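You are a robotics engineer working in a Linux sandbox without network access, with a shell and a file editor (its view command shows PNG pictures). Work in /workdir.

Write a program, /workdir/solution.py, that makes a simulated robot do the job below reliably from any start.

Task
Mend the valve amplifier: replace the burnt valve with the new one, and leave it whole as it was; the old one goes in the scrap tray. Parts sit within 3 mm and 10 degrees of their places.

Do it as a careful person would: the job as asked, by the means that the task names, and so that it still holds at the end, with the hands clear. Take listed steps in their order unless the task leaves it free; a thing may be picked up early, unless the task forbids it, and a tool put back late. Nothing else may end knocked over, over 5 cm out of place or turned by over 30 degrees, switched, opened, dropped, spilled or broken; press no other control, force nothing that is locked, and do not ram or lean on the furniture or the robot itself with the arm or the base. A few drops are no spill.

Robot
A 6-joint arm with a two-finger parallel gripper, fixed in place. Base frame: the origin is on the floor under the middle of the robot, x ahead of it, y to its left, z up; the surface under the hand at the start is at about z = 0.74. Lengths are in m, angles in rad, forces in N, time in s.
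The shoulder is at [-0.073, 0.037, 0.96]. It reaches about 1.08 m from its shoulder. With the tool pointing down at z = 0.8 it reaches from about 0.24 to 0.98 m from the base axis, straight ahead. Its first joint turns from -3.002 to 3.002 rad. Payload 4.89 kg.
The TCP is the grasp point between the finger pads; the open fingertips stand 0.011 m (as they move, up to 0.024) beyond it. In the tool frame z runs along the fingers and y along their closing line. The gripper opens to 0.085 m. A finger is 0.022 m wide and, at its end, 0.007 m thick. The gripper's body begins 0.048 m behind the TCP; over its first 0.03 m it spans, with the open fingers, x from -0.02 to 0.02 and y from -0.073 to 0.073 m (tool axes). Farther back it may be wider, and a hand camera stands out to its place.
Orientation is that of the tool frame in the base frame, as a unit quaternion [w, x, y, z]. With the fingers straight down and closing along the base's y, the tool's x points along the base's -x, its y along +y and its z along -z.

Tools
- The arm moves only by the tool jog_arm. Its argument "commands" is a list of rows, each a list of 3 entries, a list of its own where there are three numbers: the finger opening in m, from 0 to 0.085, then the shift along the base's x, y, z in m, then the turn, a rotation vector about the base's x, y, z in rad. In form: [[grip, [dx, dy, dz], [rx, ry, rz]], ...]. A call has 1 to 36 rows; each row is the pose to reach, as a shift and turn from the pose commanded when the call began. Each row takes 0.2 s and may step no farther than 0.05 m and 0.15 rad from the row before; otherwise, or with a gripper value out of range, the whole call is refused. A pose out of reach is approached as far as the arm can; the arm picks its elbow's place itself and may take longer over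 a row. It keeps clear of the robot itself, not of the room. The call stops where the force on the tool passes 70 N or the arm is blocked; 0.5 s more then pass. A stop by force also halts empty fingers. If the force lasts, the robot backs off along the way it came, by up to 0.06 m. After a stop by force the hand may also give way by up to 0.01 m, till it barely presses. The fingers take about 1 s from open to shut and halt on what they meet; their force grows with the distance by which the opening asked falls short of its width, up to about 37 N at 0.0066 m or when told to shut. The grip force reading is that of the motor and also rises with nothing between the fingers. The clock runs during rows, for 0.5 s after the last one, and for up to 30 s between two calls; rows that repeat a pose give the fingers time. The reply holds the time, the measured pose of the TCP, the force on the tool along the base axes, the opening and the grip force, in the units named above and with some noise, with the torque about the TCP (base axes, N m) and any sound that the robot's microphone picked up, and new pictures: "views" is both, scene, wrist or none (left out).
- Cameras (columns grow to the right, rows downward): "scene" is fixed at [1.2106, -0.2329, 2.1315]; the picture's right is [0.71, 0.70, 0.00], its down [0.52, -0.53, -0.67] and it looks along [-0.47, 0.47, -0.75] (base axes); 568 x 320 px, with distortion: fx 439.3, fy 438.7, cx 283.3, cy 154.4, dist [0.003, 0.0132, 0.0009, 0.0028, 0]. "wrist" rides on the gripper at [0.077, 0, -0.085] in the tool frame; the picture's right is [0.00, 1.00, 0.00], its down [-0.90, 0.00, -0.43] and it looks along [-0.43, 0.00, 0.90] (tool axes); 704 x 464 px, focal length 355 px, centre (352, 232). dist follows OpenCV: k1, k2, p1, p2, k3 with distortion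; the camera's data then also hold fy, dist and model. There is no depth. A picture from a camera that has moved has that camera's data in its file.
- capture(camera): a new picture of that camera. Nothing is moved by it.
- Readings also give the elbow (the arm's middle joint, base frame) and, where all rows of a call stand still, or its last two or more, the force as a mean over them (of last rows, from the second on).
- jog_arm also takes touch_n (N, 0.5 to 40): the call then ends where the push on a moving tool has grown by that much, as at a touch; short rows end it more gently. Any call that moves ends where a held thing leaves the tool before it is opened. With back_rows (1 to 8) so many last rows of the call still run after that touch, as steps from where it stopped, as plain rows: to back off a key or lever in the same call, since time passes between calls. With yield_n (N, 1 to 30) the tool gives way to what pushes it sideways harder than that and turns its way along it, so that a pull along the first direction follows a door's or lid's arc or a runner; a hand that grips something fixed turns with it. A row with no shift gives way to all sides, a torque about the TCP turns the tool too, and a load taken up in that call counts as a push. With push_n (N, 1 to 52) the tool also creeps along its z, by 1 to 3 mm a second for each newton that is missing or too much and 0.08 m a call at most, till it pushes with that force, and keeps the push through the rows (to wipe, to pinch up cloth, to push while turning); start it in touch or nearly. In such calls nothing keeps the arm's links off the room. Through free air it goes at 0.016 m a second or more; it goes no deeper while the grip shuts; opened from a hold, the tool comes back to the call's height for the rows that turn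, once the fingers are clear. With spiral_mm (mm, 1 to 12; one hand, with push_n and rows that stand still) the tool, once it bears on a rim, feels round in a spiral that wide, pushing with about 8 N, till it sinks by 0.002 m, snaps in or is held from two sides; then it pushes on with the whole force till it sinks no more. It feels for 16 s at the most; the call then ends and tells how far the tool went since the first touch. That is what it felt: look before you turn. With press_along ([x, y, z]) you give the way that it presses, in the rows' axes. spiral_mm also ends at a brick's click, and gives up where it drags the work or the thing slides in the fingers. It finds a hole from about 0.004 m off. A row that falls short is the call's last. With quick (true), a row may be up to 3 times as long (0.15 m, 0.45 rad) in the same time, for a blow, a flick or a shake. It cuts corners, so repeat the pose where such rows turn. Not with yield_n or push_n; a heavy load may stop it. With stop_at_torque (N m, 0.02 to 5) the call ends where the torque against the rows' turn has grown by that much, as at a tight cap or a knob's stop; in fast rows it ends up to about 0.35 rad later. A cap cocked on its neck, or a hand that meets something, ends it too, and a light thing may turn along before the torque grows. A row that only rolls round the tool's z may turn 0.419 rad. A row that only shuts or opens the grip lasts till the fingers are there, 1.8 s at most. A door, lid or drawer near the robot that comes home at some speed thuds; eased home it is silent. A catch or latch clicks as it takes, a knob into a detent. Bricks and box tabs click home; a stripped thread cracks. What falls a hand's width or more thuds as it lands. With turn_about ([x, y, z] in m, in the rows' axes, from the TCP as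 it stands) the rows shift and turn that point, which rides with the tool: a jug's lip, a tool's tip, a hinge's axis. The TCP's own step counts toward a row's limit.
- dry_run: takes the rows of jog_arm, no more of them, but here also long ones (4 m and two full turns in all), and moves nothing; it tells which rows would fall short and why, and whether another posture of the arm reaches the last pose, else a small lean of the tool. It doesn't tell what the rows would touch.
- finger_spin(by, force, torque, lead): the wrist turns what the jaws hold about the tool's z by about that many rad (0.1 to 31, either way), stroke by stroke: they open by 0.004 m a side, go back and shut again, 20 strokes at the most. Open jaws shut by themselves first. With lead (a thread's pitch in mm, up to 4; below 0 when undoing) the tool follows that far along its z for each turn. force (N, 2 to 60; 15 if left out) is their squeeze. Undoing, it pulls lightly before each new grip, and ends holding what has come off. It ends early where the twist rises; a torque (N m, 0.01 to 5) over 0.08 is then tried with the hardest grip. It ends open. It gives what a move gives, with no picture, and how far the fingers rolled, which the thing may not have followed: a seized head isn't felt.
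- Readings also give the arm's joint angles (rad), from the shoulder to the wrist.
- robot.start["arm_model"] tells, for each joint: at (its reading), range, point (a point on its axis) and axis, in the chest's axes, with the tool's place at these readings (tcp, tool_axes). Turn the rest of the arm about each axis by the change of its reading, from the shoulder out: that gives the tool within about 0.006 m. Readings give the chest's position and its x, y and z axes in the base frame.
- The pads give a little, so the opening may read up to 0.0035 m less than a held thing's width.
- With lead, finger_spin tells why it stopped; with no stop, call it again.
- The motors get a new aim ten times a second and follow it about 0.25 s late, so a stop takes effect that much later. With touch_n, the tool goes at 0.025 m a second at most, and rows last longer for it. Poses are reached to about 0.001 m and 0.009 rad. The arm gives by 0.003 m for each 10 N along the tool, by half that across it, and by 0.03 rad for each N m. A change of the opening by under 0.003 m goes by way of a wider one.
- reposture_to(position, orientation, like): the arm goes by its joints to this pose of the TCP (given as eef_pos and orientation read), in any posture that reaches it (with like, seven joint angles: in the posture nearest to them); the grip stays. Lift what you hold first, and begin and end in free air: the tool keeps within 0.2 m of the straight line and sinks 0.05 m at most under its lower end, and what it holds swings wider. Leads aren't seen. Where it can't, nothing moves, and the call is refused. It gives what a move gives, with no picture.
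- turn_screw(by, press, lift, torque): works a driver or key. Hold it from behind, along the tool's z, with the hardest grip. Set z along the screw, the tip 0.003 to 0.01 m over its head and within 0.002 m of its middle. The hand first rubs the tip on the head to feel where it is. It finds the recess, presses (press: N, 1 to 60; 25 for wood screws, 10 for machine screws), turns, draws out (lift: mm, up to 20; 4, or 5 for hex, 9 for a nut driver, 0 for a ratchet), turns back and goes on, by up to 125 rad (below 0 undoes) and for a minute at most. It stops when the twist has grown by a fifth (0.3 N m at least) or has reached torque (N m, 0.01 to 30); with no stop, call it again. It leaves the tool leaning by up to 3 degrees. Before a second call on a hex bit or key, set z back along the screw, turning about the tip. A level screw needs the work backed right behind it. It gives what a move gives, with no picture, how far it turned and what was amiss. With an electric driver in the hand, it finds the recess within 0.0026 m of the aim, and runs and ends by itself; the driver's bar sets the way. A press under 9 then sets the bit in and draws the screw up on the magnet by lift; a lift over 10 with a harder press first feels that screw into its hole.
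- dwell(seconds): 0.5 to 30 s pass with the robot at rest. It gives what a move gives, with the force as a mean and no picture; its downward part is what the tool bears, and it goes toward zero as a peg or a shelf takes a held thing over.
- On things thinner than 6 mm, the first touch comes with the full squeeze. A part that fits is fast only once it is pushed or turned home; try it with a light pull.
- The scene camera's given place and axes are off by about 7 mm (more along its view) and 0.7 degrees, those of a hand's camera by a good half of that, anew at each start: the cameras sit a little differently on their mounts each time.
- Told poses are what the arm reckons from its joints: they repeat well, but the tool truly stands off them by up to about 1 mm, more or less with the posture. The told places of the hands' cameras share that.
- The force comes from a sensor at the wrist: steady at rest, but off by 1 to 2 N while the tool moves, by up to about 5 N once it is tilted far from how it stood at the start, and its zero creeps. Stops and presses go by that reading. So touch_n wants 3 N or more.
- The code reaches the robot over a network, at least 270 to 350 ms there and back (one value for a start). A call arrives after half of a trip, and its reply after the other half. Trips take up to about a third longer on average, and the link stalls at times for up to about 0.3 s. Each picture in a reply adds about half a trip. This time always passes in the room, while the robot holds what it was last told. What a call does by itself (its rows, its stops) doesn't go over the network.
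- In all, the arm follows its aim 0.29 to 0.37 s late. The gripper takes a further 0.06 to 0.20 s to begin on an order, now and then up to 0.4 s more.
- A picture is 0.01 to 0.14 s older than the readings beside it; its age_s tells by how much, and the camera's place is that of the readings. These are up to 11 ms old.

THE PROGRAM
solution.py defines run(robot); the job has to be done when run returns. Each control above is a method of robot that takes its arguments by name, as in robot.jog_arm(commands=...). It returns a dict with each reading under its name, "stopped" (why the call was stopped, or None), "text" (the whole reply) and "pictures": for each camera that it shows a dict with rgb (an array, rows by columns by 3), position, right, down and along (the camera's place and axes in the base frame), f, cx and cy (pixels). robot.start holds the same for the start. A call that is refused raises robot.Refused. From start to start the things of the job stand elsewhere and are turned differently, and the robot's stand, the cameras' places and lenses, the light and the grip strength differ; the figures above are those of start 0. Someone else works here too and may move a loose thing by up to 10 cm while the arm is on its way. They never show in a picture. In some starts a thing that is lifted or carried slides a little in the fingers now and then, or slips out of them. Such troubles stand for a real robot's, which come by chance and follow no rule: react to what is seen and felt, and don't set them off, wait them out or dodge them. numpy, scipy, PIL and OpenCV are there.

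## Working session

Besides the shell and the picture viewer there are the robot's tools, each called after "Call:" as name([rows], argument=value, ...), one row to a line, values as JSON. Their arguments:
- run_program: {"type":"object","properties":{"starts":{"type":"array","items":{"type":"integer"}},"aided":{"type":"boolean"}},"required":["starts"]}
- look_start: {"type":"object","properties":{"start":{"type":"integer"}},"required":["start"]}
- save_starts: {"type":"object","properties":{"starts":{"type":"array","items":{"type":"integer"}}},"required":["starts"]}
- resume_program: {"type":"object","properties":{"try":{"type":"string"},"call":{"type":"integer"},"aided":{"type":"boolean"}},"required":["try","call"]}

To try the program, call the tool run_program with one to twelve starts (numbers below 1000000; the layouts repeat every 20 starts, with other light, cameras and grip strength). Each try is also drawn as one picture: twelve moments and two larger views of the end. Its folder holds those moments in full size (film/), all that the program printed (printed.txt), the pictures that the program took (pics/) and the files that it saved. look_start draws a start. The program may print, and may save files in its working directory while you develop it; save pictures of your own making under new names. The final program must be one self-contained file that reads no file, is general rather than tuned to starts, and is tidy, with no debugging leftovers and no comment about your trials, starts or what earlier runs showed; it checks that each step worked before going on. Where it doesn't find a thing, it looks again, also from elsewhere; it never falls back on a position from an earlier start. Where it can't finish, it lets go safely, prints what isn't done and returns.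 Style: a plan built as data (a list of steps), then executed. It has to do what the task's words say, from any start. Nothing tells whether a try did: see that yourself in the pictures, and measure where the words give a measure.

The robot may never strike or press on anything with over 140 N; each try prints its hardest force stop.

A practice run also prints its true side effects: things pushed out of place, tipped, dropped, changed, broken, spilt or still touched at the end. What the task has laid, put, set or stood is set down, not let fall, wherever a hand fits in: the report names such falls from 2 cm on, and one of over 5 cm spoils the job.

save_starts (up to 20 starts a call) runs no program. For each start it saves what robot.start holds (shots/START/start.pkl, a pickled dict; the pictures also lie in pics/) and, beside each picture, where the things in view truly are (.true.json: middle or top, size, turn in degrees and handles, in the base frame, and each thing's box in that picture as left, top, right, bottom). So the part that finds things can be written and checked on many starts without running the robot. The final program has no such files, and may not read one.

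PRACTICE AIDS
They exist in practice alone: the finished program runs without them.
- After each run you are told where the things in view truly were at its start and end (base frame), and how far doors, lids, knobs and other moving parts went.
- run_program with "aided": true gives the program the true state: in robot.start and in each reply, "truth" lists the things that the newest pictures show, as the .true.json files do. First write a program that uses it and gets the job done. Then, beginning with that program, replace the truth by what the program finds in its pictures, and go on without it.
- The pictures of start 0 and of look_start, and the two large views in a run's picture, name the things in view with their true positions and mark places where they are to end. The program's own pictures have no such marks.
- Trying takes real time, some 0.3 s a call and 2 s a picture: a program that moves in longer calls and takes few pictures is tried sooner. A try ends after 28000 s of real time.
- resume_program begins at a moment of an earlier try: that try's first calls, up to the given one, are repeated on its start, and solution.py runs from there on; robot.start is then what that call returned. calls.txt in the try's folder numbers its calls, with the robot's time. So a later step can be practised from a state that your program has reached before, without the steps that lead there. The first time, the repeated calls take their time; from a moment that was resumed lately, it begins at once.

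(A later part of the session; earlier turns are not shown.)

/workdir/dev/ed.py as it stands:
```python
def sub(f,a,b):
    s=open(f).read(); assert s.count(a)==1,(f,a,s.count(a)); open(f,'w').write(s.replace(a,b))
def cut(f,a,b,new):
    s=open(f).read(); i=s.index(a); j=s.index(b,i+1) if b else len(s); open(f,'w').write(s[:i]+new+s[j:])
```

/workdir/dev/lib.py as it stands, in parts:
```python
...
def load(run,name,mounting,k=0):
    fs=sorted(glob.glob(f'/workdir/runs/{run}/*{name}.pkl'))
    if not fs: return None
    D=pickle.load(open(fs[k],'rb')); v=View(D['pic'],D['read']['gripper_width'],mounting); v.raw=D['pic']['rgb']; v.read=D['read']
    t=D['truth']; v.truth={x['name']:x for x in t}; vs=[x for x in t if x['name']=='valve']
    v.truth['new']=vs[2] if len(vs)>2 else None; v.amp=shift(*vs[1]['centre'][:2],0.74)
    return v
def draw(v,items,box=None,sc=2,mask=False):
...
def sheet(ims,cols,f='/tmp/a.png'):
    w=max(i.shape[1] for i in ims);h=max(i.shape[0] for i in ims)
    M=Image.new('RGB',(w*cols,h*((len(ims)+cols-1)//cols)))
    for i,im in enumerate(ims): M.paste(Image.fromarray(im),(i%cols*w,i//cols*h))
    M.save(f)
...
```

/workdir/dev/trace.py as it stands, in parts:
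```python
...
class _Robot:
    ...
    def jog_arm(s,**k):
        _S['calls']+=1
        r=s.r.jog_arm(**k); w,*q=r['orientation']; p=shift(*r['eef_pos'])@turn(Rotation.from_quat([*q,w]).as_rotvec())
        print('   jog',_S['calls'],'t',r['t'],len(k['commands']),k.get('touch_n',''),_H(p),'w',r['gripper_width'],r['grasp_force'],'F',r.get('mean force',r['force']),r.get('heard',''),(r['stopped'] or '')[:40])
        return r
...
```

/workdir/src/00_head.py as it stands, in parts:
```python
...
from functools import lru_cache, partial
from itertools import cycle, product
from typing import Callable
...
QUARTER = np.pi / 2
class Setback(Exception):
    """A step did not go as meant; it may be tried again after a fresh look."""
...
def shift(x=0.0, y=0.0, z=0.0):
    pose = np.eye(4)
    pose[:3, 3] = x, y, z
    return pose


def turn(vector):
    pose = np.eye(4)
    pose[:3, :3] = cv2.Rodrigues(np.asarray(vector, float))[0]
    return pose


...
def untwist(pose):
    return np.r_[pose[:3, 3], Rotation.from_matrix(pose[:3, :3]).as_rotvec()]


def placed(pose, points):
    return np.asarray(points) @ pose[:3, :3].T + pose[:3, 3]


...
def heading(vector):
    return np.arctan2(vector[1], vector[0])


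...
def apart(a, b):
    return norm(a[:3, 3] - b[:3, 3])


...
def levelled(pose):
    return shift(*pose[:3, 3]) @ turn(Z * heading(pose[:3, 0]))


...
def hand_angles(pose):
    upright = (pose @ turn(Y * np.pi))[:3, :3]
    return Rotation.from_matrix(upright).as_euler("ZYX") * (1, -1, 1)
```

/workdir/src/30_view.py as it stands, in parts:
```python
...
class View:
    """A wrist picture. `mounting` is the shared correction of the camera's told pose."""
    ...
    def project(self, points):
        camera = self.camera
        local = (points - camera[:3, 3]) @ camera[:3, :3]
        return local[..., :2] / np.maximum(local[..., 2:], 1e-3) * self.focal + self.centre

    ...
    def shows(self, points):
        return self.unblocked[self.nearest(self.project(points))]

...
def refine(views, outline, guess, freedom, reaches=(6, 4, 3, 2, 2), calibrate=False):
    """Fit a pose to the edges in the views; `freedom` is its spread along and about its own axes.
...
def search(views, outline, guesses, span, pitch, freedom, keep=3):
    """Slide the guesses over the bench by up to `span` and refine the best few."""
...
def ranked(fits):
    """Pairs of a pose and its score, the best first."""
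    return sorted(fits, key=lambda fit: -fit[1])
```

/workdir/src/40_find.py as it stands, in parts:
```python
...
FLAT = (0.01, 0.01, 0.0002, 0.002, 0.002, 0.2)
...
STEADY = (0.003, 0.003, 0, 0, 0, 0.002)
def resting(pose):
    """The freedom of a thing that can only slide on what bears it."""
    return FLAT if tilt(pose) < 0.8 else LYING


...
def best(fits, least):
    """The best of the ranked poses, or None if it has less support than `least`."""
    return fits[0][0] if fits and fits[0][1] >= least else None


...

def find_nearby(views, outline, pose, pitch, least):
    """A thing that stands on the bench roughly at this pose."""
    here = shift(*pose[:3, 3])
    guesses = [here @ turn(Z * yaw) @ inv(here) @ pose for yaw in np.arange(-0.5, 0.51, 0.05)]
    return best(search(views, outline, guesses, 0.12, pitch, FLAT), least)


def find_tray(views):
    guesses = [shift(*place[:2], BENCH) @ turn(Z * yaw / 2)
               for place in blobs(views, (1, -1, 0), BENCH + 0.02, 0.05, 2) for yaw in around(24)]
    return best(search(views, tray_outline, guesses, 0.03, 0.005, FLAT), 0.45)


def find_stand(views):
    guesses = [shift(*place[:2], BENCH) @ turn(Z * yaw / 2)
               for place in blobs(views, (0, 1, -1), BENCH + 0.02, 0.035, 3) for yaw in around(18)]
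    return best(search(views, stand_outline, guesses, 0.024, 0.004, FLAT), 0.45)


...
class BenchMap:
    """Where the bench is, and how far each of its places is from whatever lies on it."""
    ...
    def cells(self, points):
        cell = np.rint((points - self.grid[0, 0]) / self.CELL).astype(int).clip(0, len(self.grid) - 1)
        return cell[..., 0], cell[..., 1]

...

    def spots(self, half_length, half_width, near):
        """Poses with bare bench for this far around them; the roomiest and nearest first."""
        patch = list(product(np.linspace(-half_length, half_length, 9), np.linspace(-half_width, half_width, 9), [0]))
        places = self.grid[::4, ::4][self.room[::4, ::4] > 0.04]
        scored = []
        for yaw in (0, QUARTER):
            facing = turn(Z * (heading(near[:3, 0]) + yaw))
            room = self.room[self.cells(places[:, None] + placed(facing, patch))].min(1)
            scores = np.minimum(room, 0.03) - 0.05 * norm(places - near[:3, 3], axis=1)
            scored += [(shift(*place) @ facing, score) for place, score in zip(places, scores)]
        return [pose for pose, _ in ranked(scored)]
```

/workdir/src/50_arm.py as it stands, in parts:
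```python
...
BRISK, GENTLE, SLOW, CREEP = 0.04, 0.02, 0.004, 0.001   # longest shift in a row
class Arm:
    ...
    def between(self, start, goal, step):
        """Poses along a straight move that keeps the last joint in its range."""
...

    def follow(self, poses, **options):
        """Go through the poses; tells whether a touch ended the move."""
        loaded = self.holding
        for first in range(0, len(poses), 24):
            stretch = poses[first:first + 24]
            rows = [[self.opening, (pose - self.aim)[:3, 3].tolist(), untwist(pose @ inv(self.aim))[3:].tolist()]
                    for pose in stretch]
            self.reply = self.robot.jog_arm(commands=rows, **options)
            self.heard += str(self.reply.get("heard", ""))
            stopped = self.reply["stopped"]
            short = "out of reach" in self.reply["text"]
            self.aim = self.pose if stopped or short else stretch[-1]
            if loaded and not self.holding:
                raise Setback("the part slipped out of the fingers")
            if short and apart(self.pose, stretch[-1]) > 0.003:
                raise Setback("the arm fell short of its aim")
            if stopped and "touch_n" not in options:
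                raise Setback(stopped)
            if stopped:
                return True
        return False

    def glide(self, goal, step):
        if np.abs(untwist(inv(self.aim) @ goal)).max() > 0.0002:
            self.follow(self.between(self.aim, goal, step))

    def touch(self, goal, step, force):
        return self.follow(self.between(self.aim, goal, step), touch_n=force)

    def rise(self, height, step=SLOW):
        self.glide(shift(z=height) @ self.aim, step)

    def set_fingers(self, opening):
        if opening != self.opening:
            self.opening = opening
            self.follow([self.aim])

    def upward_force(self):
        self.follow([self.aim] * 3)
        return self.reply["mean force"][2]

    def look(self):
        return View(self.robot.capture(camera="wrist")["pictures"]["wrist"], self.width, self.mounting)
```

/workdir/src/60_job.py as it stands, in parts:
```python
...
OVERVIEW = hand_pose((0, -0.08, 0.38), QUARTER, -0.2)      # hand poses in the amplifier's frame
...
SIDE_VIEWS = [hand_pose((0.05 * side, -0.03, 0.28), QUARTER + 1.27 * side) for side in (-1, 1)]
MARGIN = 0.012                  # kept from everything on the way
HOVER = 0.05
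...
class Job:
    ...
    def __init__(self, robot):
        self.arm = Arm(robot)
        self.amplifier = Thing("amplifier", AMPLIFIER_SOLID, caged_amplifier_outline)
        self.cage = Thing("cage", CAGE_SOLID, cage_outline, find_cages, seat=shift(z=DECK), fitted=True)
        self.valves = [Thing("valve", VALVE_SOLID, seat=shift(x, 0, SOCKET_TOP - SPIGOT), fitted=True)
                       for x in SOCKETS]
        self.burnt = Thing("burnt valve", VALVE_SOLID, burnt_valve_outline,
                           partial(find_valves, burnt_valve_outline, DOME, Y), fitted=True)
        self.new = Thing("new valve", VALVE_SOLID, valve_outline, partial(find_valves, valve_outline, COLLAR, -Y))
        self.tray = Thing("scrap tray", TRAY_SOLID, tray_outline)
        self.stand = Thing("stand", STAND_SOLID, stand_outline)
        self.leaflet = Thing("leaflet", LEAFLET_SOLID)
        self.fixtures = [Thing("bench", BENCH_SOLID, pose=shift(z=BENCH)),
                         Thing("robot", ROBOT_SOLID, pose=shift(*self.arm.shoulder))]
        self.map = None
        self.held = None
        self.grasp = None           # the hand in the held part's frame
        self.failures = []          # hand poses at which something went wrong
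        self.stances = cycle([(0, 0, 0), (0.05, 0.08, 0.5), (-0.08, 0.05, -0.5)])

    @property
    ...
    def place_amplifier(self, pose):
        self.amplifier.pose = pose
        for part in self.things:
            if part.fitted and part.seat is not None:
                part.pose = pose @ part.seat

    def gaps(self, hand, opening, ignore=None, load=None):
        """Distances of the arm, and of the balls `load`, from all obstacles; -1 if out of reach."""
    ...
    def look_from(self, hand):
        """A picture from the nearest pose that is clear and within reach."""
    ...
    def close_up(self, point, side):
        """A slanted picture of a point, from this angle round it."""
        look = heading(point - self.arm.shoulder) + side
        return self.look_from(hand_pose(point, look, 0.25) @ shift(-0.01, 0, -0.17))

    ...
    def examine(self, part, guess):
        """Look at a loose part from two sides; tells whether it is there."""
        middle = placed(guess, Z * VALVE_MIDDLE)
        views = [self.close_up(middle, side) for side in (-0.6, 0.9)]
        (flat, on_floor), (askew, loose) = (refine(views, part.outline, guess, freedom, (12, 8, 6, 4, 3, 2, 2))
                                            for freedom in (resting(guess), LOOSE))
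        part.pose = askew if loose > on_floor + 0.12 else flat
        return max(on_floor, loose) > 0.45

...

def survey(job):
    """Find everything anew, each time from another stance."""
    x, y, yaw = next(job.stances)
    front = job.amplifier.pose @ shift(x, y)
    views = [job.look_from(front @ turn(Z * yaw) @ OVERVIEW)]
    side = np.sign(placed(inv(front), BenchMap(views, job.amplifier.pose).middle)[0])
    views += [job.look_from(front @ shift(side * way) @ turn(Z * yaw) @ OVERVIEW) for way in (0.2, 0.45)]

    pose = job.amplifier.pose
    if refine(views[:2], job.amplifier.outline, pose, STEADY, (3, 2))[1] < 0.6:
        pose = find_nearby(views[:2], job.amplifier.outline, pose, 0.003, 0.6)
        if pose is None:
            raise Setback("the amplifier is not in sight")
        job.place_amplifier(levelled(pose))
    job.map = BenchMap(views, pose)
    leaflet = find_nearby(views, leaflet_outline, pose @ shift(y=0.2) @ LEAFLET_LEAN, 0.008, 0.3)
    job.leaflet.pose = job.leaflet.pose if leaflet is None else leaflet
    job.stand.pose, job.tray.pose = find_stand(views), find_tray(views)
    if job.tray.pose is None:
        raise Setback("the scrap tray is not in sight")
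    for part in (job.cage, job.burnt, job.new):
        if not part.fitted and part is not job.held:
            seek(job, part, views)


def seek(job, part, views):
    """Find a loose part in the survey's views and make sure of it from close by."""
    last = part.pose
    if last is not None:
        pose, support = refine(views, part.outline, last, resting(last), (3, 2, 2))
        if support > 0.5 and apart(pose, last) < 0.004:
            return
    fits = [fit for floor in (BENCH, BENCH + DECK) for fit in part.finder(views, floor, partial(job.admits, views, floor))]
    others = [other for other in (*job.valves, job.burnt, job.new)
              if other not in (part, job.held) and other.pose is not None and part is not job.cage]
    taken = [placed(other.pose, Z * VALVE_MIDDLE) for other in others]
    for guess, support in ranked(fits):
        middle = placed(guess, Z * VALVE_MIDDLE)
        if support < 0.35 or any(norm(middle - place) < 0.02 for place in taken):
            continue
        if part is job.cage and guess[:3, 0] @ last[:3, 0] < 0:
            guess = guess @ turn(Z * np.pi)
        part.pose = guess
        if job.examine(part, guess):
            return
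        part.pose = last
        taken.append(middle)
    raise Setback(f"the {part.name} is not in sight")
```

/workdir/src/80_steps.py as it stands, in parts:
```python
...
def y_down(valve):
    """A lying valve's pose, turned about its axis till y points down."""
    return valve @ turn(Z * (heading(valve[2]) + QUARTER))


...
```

```bash
cd /workdir; cat >> dev/lib.py <<'E'
def lv(run,*ns):
    out=[]; m=None
    for n in ns:
        D=pickle.load(open(f'/workdir/runs/{run}/v{n:03d}.pkl','rb'))
        m=D['mount'] if m is None else m
        v=View(D['pic'],D['read']['gripper_width'],m); v.raw=D['pic']['rgb']; v.D=D; v.poses=D['poses']; out.append(v)
    return out
def U(p): return None if p is None else (untwist(p)*[1000,1000,1000,57.3,57.3,57.3]).round(1).tolist()
def topdown(v,grid):
    px=v.project(grid).astype(np.float32)
    im=cv2.remap(v.raw,px,None,cv2.INTER_LINEAR); im[~v.shows(grid)]=0
    return im
E
cat > /tmp/t.py <<'E'
exec(open('/workdir/dev/lib.py').read())
ims=[]
for ns in((14,16,18),(43,45,47),(55,57,59)):
    vs=lv('009_start16',*ns); m=BenchMap(vs,vs[0].poses['amplifier'])
    for v in vs: ims.append(cv2.resize(v.raw,None,fx=.55,fy=.55))
    r=np.clip(128+m.room*2000,0,255).astype(np.uint8); r=np.dstack([r,r,r]); r[m.room>0,0]=0
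    ims.append(np.ascontiguousarray(r.transpose(1,0,2)[::-1][50:305]))
sheet(ims,4)
E
python3 /tmp/t.py
```

```text
(no output)
```

View /tmp/a.png

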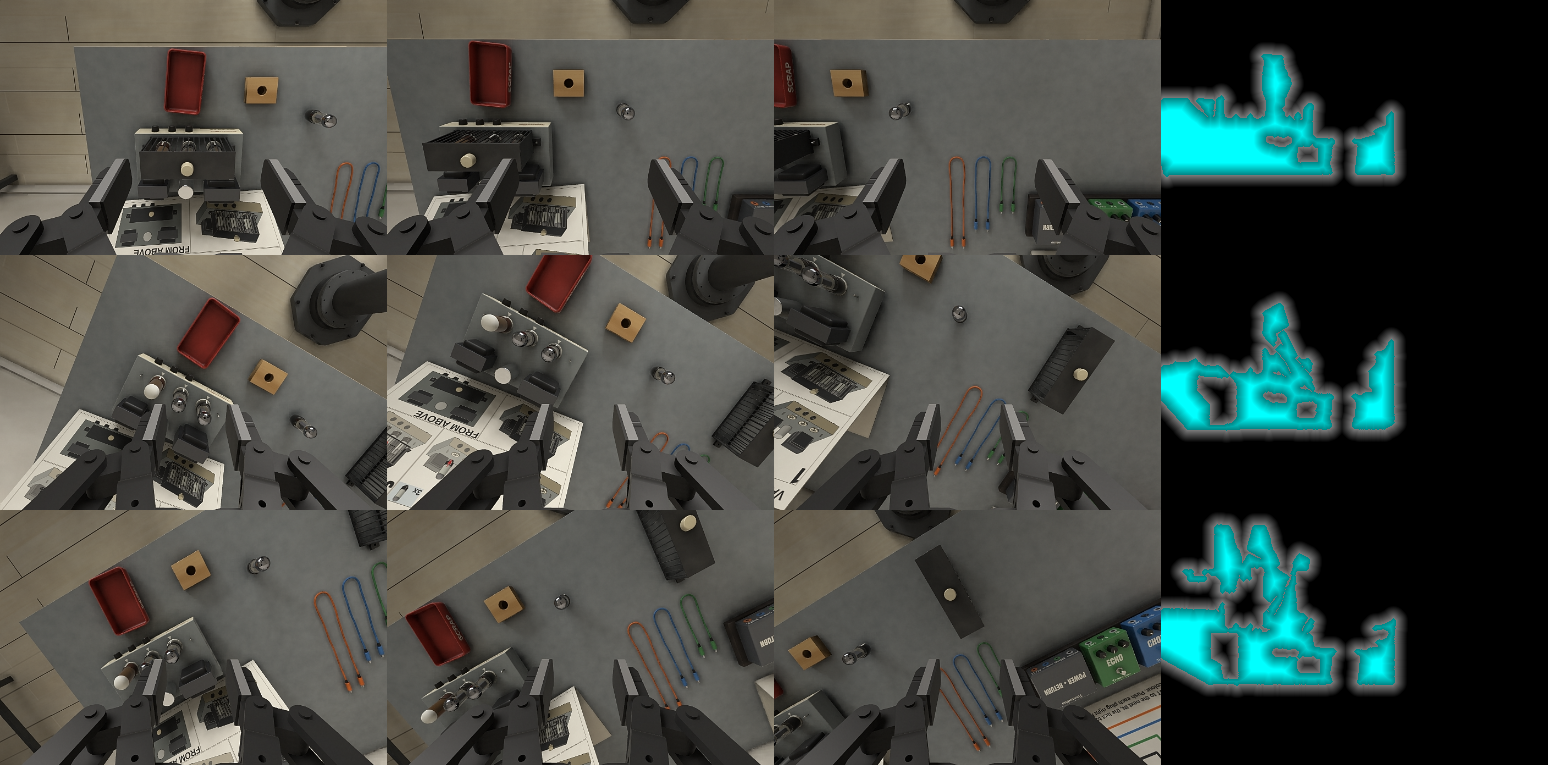

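```bash
cd /workdir; cat >> dev/lib.py <<'E'
class _R:
    def __init__(s,n): s.start=pickle.load(open(f'/workdir/shots/{n%20}/start.pkl','rb'))
def mkjob(v,n=0):
    job=Job(_R(n)); P=v.poses
    job.place_amplifier(P['amplifier'])
    for t in job.things:
        if t.name!='valve' and P.get(t.name) is not None: t.pose=P[t.name]
    return job
E
cat > /tmp/t.py <<'E'
exec(open('/workdir/dev/lib.py').read())
v,=lv('009_start15',25); job=mkjob(v,15)
print({k:U(p) for k,p in v.poses.items()})
names=[t.name[:6] for t in job.things if t.pose is not None and t is not job.new]; print(names)
p=y_down(job.new.pose)
for g in CROSS_GRIPS:
    h=p@g; print(np.degrees(hand_angles(h)).round(), (g[:3,3]*1000).round(), (job.gaps(h,READY,job.new)*1000).round())
vs=lv('009_start15',16,20,22)
sheet([draw(x,[(valve_outline,job.new.pose),(leaflet_outline,job.leaflet.pose)],sc=1) for x in vs],2)
E
python3 /tmp/t.py
```

```text
{'amplifier': [531.6, 519.4, 739.9, 0.0, 0.0, -0.1], 'cage': [531.6, 519.4, 795.9, 0.0, 0.0, -0.1], 'valve': [589.6, 519.2, 785.9, 0.0, 0.0, -0.1], 'burnt valve': None, 'new valve': [355.3, 550.2, 756.4, -90.1, 19.7, -18.6], 'scrap tray': [679.1, 379.7, 740.0, -0.0, -0.0, -0.3], 'stand': [312.9, 506.4, 740.0, 0.0, -0.0, 154.5], 'leaflet': [472.8, 672.9, 739.3, -17.2, 0.4, -3.3], 'bench': [0.0, 0.0, 740.0, 0.0, 0.0, 0.0], 'robot': [59.8, 0.0, 960.1, 0.0, 0.0, 0.0]}
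['amplif', 'cage', 'valve', 'valve', 'valve', 'scrap ', 'stand', 'leafle', 'bench', 'robot']
[66. -2.  0.] [ -0. -17.  50.] [-11.  15.  40.  88. 141. 231.  66.  56.   8. 209.]
[ 66. -25.  -0.] [ -0. -16.  57.] [-23.  38.  61.  94. 134. 239.  65. -11.   6. 276.]
[66. 21. -0.] [ -0. -16.  43.] [ -8.  14.  35.  90. 147. 223.  38.  56.   6. 132.]
[66. -2.  0.] [ -0. -17.  64.] [-11.  24.  46.  89. 141. 235.  78.  43.   8. 216.]
[ 66. -25.  -0.] [ -0. -16.  71.] [-21.  48.  69.  99. 132. 244.  79. -24.   5. 284.]
[66. 21. -0.] [ -0. -16.  57.] [ -9.  12.  35.  88. 144. 224.  37.  44.   6. 139.]
[66. -2.  0.] [ -0. -17.  23.] [ -4.  12.  35.  88. 144. 227.  39.  81.   9. 195.]
[ 66. -25.  -0.] [ -0. -16.  30.] [-14.  22.  45.  88. 140. 232.  38.  13.   7. 261.]
[66. 21. -0.] [ -0. -16.  16.] [ -2.  14.  40.  98. 156. 222.  27.  81.   7. 120.]
[-114.    2.    0.] [ -0. -17.  50.] [-11.  15.  40.  88. 141. 231.  66.  -2.   8. 209.]
[-114.   25.    0.] [ -0. -16.  57.] [-23.  38.  61.  94. 134. 239.  65. -28.   6. 276.]
[-114.  -21.    0.] [ -0. -16.  43.] [ -8.  14.  35.  90. 147. 223.  49.  49.   6. 132.]
[-114.    2.    0.] [ -0. -17.  64.] [-11.  24.  46.  89. 141. 235.  78. -15.   8. 216.]
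[-114.   25.    0.] [ -0. -16.  71.] [-21.  48.  69.  99. 132. 244.  79. -30.   5. 284.]
[-114.  -21.    0.] [ -0. -16.  57.] [ -9.  12.  35.  88. 144. 224.  62.  37.   6. 139.]
[-114.    2.    0.] [ -0. -17.  23.] [ -4.  12.  35.  88. 144. 227.  39.  22.   9. 195.]
[-114.   25.    0.] [ -0. -16.  30.] [-14.  22.  45.  88. 140. 232.  38. -21.   7. 261.]
[-114.  -21.    0.] [ -0. -16.  16.] [ -2.  14.  40.  98. 156. 222.  27.  74.   7. 120.]
```

View /tmp/a.png

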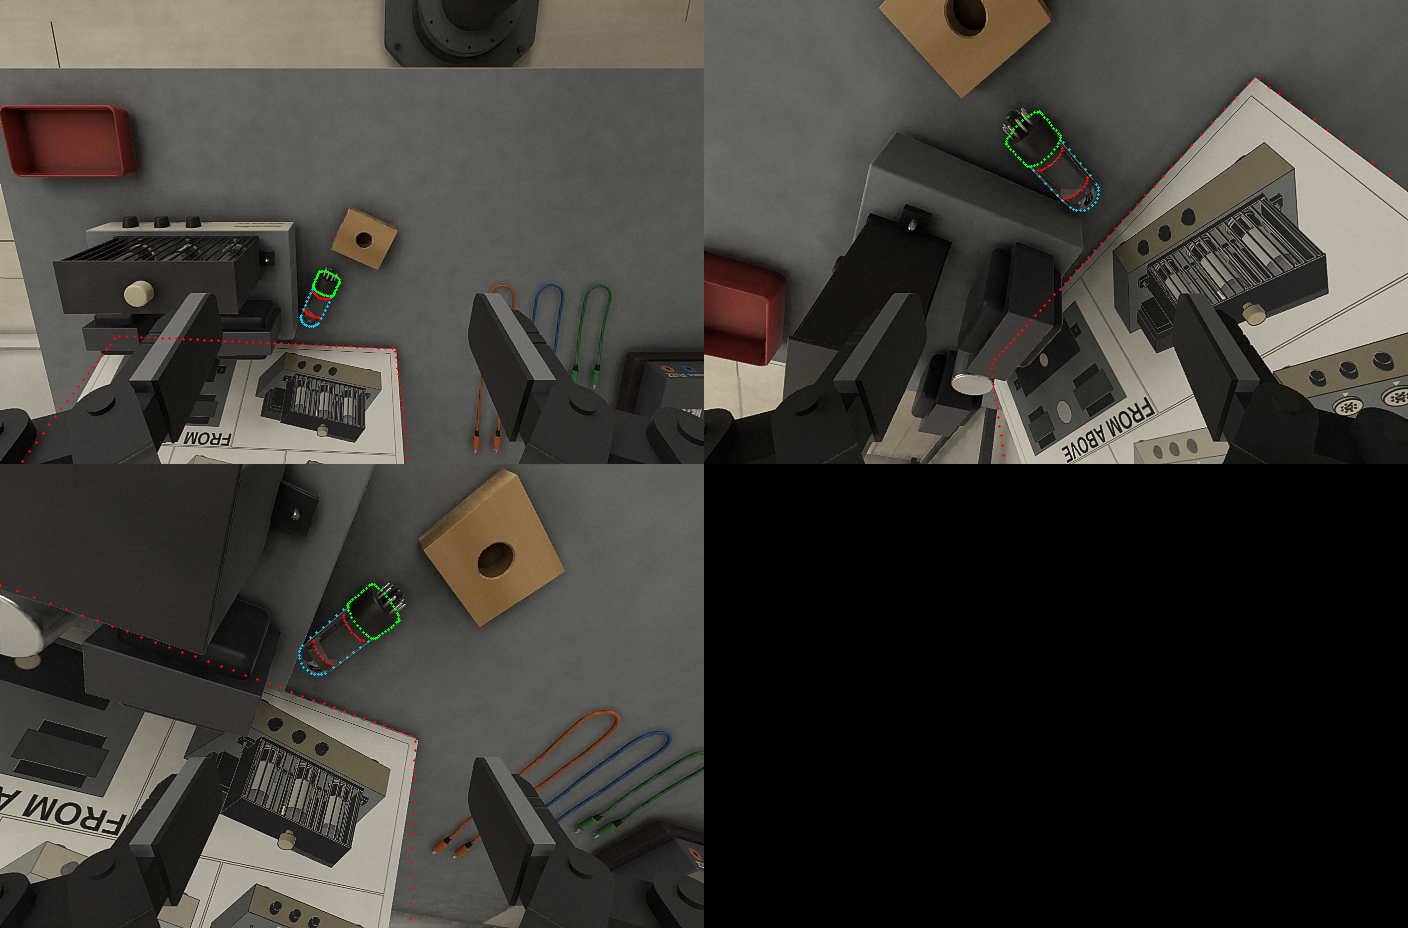

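```bash
cd /workdir; grep -h -o "the force on the tool changed[^}]*" runs/007_*/printed.txt | sort | uniq -c | cut -c1-500; grep -h -o "the force on the tool passed[^}]*" runs/007_*/printed.txt | sort | uniq -c | cut -c1-500; grep -v '^ ' runs/008_start19/printed.txt
```

```text
     39 the force on the tool changed by as much as was asked; the commanded pose now lies on the row's line, as far along as the tool got
     39 the force on the tool changed by as much as was asked; the commanded pose now lies on the row's line, as far along as the tool got"
      3 the force on the tool passed its limit at 70 N (the readings are from after the stop); the commanded pose is now the measured one
      2 the force on the tool passed its limit at 70 N (the readings are from after the stop); the commanded pose is now the measured one'
      1 the force on the tool passed its limit at 72 N (the readings are from after the stop); the commanded pose is now the measured one
      2 the force on the tool passed its limit at 88 N (the readings are from after the stop); the commanded pose is now the measured one
      2 the force on the tool passed its limit at 88 N (the readings are from after the stop); the commanded pose is now the measured one'
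STEP find the amplifier True call 18
STEP find the new valve and the scrap tray True call 36
STEP stand the new valve ready True call 36
STEP take the cage off True call 65
Setback (tell which valve is burnt): no valve looks burnt.
Setback (tell which valve is burnt): the amplifier is not in sight.
STEP tell which valve is burnt True call 92
STEP lay the burnt valve in the scrap tray True call 126
The new valve sits 0.8 mm and 2.1 degrees off.
STEP press the new valve home, stripe to the arrow True call 167
The cage sits 0.5 mm and 0.1 degrees off.
STEP put the cage back True call 194
STEP take the hand away True call 197
Done.
```

```bash
cd /workdir; cp -r src /tmp/src_009; cat > /tmp/e.py <<'E'
exec(open('/workdir/dev/ed.py').read())
A='/workdir/src/50_arm.py'; J='/workdir/src/60_job.py'; H='/workdir/src/70_handle.py'; S='/workdir/src/80_steps.py'; F='/workdir/src/40_find.py'
cut(A,'    def follow(self','    def look(self','''    def follow(self, poses, **options):
        """Go through the poses; tells whether a stop that the options ask for ended the move."""
        loaded = self.holding
        for first in range(0, len(poses), 24):
            stretch = poses[first:first + 24]
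            rows = [[self.opening, (pose - self.aim)[:3, 3].tolist(), untwist(pose @ inv(self.aim))[3:].tolist()]
                    for pose in stretch]
            self.reply = self.robot.jog_arm(commands=rows, **options)
            self.heard += str(self.reply.get("heard", ""))
            stopped, short = self.reply["stopped"], "out of reach" in self.reply["text"]
            if "on the row's line" in self.reply["text"]:
                self.aim = shift(z=(self.pose - self.aim)[2, 3]) @ self.aim
            else:
                self.aim = self.pose if stopped or short else stretch[-1]
            if loaded and not self.holding:
                raise Setback("the part slipped out of the fingers")
            if short and apart(self.pose, stretch[-1]) > 0.003:
                raise Setback("the arm fell short of its aim")
            if stopped and not options:
                raise Setback(stopped)
            if stopped:
                return True
        return False

    def glide(self, goal, step):
        if np.abs(untwist(inv(self.aim) @ goal)).max() > 0.0002:
            self.follow(self.between(self.aim, goal, step))

    def rise(self, height):
        self.glide(shift(z=height) @ self.aim, SLOW)

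    def sink(self, depth, step, force):
        """Go straight down; tells whether a touch with this force ended the move."""
        return self.follow(self.between(self.aim, shift(z=-depth) @ self.aim, step), touch_n=force)

    def feel_in(self):
        """Press down lightly and feel round in a small spiral till the held part sinks."""
        self.follow([self.aim] * 3, push_n=8, spiral_mm=5, press_along=[0, 0, -1])

    def set_fingers(self, opening):
        if opening != self.opening:
            self.opening = opening
            self.follow([self.aim])

''')
sub(J,'''        self.stances = cycle([(0, 0, 0), (0.05, 0.08, 0.5), (-0.08, 0.05, -0.5)])
''','''        self.vain_surveys = 0
''')
sub('/workdir/src/00_head.py','import cycle, product','import product')
sub(J,'''MARGIN = 0.012 ''','''STANCES = [(0, 0, 0), (0.15, 0.08, 0.4), (-0.15, 0.05, -0.4)]   # shifts and turns of a survey's views
MARGIN = 0.012 ''')
cut(J,'def survey(job):',None,'''def survey(job):
    """Find everything anew; after a survey that missed something, from another stance."""
    x, y, yaw = STANCES[job.vain_surveys % len(STANCES)]
    job.vain_surveys += 1
    pose = job.amplifier.pose
    views = [job.look_from(pose @ shift(x, y) @ turn(Z * yaw) @ OVERVIEW)]
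    side = np.sign(placed(inv(pose), (job.map or BenchMap(views, pose)).middle)[0])
    views += [job.look_from(pose @ shift(x + side * way, y) @ turn(Z * yaw) @ OVERVIEW) for way in (0.22, 0.46)]

    outlines = caged_amplifier_outline, open_amplifier_outline
    if all(refine(views, outline, pose, STEADY, (3, 2))[1] < 0.6 for outline in outlines):
        pose = best(ranked([fit for outline in outlines for fit in find_nearby(views, outline, pose, 0.003)]), 0.7)
        if pose is not None:
            job.place_amplifier(levelled(pose))
    job.map = BenchMap(views, job.amplifier.pose)
    leaflet = best(find_nearby(views, leaflet_outline, job.amplifier.pose @ shift(y=0.2) @ LEAFLET_LEAN, 0.008), 0.3)
    job.leaflet.pose = job.leaflet.pose if leaflet is None else leaflet
    job.stand.pose, job.tray.pose = find_stand(views), find_tray(views)
    if job.tray.pose is None:
        raise Setback("the scrap tray is not in sight")
    for part in (job.cage, job.burnt, job.new):
        if not part.fitted and part is not job.held:
            seek(job, part, views)
    job.vain_surveys = 0


def seek(job, part, views):
    """Find a loose part in the views and make sure of it from close by."""
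    last, fits = part.pose, []
    if last is not None:
        pose, support = refine(views, part.outline, last, resting(last), (3, 2, 2))
        if support > 0.55 and apart(pose, last) < 0.004:
            return
        fits.append((last, 0.5))
    for floor in (BENCH, BENCH + DECK):
        fits += part.finder(views, floor, partial(job.admits, views, floor))
    others = [other for other in (*job.valves, job.burnt, job.new)
              if other not in (part, job.held) and other.pose is not None and part is not job.cage]
    taken = [placed(other.pose, Z * VALVE_MIDDLE) for other in others]
    for guess, support in ranked(fits):
        middle = placed(guess, Z * VALVE_MIDDLE)
        if support > 0.35 and all(norm(middle - place) > 0.02 for place in taken):
            if job.examine(part, guess):
                return
            taken.append(middle)
    part.pose = None
    raise Setback(f"the {part.name} is not in sight")


''')
sub(J,'''        middle = placed(guess, Z * VALVE_MIDDLE)
        views = [self.close_up(middle, side) for side in (-0.6, 0.9)]
''','''        part.pose = guess
        views = [self.close_up(placed(guess, Z * VALVE_MIDDLE), side) for side in (-0.6, 0.9)]
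''')
cut(F,'def find_nearby(','def find_tray','''def find_nearby(views, outline, pose, pitch):
    """Likely poses of a thing that stands on the bench roughly at this pose."""
    here = shift(*pose[:3, 3])
    guesses = [here @ turn(Z * yaw) @ inv(here) @ pose for yaw in np.arange(-0.5, 0.51, 0.05)]
    return search(views, outline, guesses, 0.12, pitch, FLAT)


''')
cut(F,'    def spots(self',None,'''    def spots(self, half_length, half_width, near):
        """Poses with bare bench for this far around them; the roomiest and nearest first."""
        patch = list(product(np.linspace(-half_length, half_length, 9), np.linspace(-half_width, half_width, 9), [0]))
        places = self.grid[::4, ::4][self.room[::4, ::4] > 0.04]
        scored = []
        for yaw in (0, QUARTER):
            facing = turn(Z * (heading(near[:3, 0]) + yaw))
            room = self.room[self.cells(places[:, None] + placed(facing, patch))].min(1)
            scores = np.minimum(room, 0.09) - 0.15 * norm(places - near[:3, 3], axis=1)
            scored += [(shift(*place) @ facing, score) for place, score in zip(places[room > 0.015], scores[room > 0.015])]
        return [pose for pose, _ in ranked(scored)]


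''')
E
python3 /tmp/e.py; grep -h -i -B1 -A3 'left the\|leaves\|thud' runs/007_*/printed.txt | cut -c1-330 | head -40
```

```text
  T r2 new [0.588, 0.52, 0.832] 0.0 0 | cage [0.08, 0.461, 0.798] -3.0 0 | old [0.497, 0.382, 0.759] 139.0 92 | tray [0.503, 0.377, 0.744] -133.0 None
lift t 157.6 p [0.0801, 0.4604, 1.0154] err [ 0.1 -0.6  0.4] rot [-0.2408  0.0873  0.0832] F [-0.1, 0.4, 0.0] M [-0.04, -0.01, -0.04] w 0.0076 0.8 {'heard': 'thud'}
STOP stopped in row 1: the held thing left the tool; the commanded pose is now the measured one
carry t 158.6 p [0.0803, 0.4603, 1.0159] err [0. 0. 0.] rot [0. 0. 0.] F [0.6, 1.0, 0.3] M [-0.16, 0.06, -0.06] w 0.0 33.6 {'stopped in row 1': 'the held thing left the tool; the commanded pose is now the measured one'}
  T r3 new [0.588, 0.52, 0.832] 0.0 0 | cage [0.115, 0.384, 0.768] -9.0 90 | old [0.497, 0.382, 0.759] 139.0 92 | tray [0.503, 0.377, 0.744] -133.0 None
                                                                                                                                                                                                                                                                                                                                          
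--
pull t 76.6 p [0.6408, 0.6618, 0.9173] err [ 2.8    -1.4243 37.396 ] rot [ 2.2103 -2.2754  0.2289] F [4.6, 0.3, 62.6] M [0.27, 0.02, 0.0] w 0.0 18.3 {'stops so far': '2, the hardest at 88 N'}
STOP stopped in row 4: the held thing left the tool; the commanded pose is now the measured one
pull t 78.4 p [0.6367, 0.6632, 0.9189] err [0. 0. 0.] rot [0. 0. 0.] F [0.9, 0.3, 0.8] M [-0.06, 0.14, 0.06] w 0.0 22.5 {'stops so far': '2, the hardest at 88 N', 'stopped in row 4': 'the held thing left the tool; the commanded pose is now the measured one'}
  T b3 new [0.283, 0.6, 0.786] -38.0 0 | cage [0.58, 0.67, 0.854] 0.0 0 | old [0.638, 0.67, 0.832] 0.0 0 | tray [0.59, 0.523, 0.744] -96.0 None
tray heading -1.6755160819145565
carry t 84.2 p [0.587, 0.4951, 0.9714] err [-0.0832 -0.1488  1.4   ] rot [-0.3435  0.009  -0.0932] F [-0.1, 0.0, -0.2] M [0.01, 0.01, 0.0] w 0.0 22.3 {'stops so far': '2, the hardest at 88 N'}
--
  T r2 new [0.65, 0.666, 0.907] 2.0 92 | cage [0.583, 0.668, 0.854] 1.0 0 | old [0.641, 0.67, 0.832] 1.0 0 | tray [0.586, 0.521, 0.744] -94.0 None
STOP stopped in row 5: the held thing left the tool; the commanded pose is now the measured one
lift t 163.6 p [0.5828, 0.6681, 0.922] err [0. 0. 0.] rot [0. 0. 0.] F [-5.6, -0.7, -2.3] M [0.16, 0.1, 0.01] w 0.022 16.0 {'stops so far': '2, the hardest at 88 N', 'stopped in row 5': 'the held thing left the tool; the commanded pose is now the measured one'}
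carry t 165.3 p [0.5814, 0.6697, 1.016] err [ 1.4 -0.3  1. ] rot [ 0.3239 -0.     -0.081 ] F [-0.2, -1.0, -2.5] M [0.14, 0.0, 0.0] w 0.022 27.5 {'heard': 'pop', 'stops so far': '2, the hardest at 88 N'}
  T r3 new [0.654, 0.667, 1.001] 0.0 92 | cage [0.581, 0.67, 0.948] 0.0 1 | old [0.641, 0.67, 0.832] 1.0 0 | tray [0.586, 0.521, 0.744] -94.0 None
  T r4 new [0.654, 0.667, 0.931] 0.0 92 | cage [0.581, 0.67, 0.879] 0.0 1 | old [0.641, 0.67, 0.832] 1.0 0 | tray [0.586, 0.521, 0.744] -94.0 None
--
  T k2 new [0.309, 0.466, 0.786] -139.0 0 | cage [0.58, 0.52, 0.854] 0.0 0 | old [0.638, 0.52, 0.832] 0.0 0 | tray [0.73, 0.38, 0.744] 0.0 None
STOP stopped in row 9: the held thing left the tool; the commanded pose is now the measured one
lift t 43.3 p [0.5794, 0.5202, 0.9825] err [0. 0. 0.] rot [0. 0. 0.] F [-0.1, -0.4, -1.0] M [0.06, -0.01, 0.01] w 0.0 20.7 {'heard': 'pop', 'stopped in row 9': 'the held thing left the tool; the commanded pose is now the measured one'}
  T k3 new [0.309, 0.466, 0.786] -139.0 0 | cage [0.58, 0.52, 0.854] 0.0 0 | old [0.638, 0.52, 0.832] 0.0 0 | tray [0.73, 0.38, 0.744] 0.0 None
over t 46.8 p [0.3098, 0.5202, 1.0162] err [-0.2  0.2  1.2] rot [ 0.2431 -0.081   0.    ] F [-0.2, -0.7, -0.6] M [0.12, -0.02, -0.01] w 0.0 21.1 {}
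over t 49.2 p [0.13, 0.4597, 0.9807] err [ 0.  -0.3  0.7] rot [ 0.2431 -0.081   0.    ] F [0.1, 0.2, -0.6] M [-0.01, 0.03, 0.0] w 0.0 21.1 {}
--
  T r2 new [0.632, 0.507, 0.907] 5.0 92 | cage [0.584, 0.518, 0.854] 2.0 0 | old [0.642, 0.519, 0.832] 2.0 0 | tray [0.728, 0.376, 0.744] -3.0 None
STOP stopped in row 3: the held thing left the tool; the commanded pose is now the measured one
lift t 145.1 p [0.5896, 0.5186, 0.9249] err [0. 0. 0.] rot [0. 0. 0.] F [10.5, -0.5, 15.4] M [0.06, -0.24, 0.0] w 0.0391 18.0 {'stops so far': '4, the hardest at 88 N', 'stopped in row 3': 'the held thing left the tool; the commanded pose is now the measured one'}
STOP stopped in row 3: the held thing left the tool; the commanded pose is now the measured one
carry t 146.5 p [0.5815, 0.5192, 0.9418] err [0. 0. 0.] rot [0. 0. 0.] F [-0.9, -0.5, 1.4] M [0.06, -0.12, 0.01] w 0.0 18.1 {'stops so far': '4, the hardest at 88 N', 'stopped in row 3': 'the held thing left the tool; the commanded pose is now the measured one'}
  T r3 new [0.632, 0.507, 0.908] 5.0 92 | cage [0.584, 0.518, 0.854] 2.0 0 | old [0.642, 0.519, 0.832] 2.0 0 | tray [0.728, 0.376, 0.744] -3.0 None
  T r4 new [0.632, 0.507, 0.908] 5.0 92 | cage [0.584, 0.518, 0.854] 2.0 0 | old [0.642, 0.519, 0.832] 2.0 0 | tray [0.728, 0.376, 0.744] -3.0 None
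STOP stopped in row 8: the force on the tool changed by as much as was asked; the commanded pose now lies on the row's line, as far along as the tool got
--
  T r2 new [0.638, 0.62, 0.832] 0.0 0 | cage [0.131, 0.56, 0.798] 0.0 0 | old [0.73, 0.49, 0.76] 90.0 92 | tray [0.73, 0.48, 0.744] 0.0 None
lift t 142.2 p [0.1303, 0.5597, 1.015] err [-0.7 -0.3  0. ] rot [0. 0. 0.] F [0.1, -0.1, -0.4] M [0.04, 0.01, 0.0] w 0.0 16.7 {'heard': 'thud'}
STOP stopped in row 1: the held thing left the tool; the commanded pose is now the measured one
```

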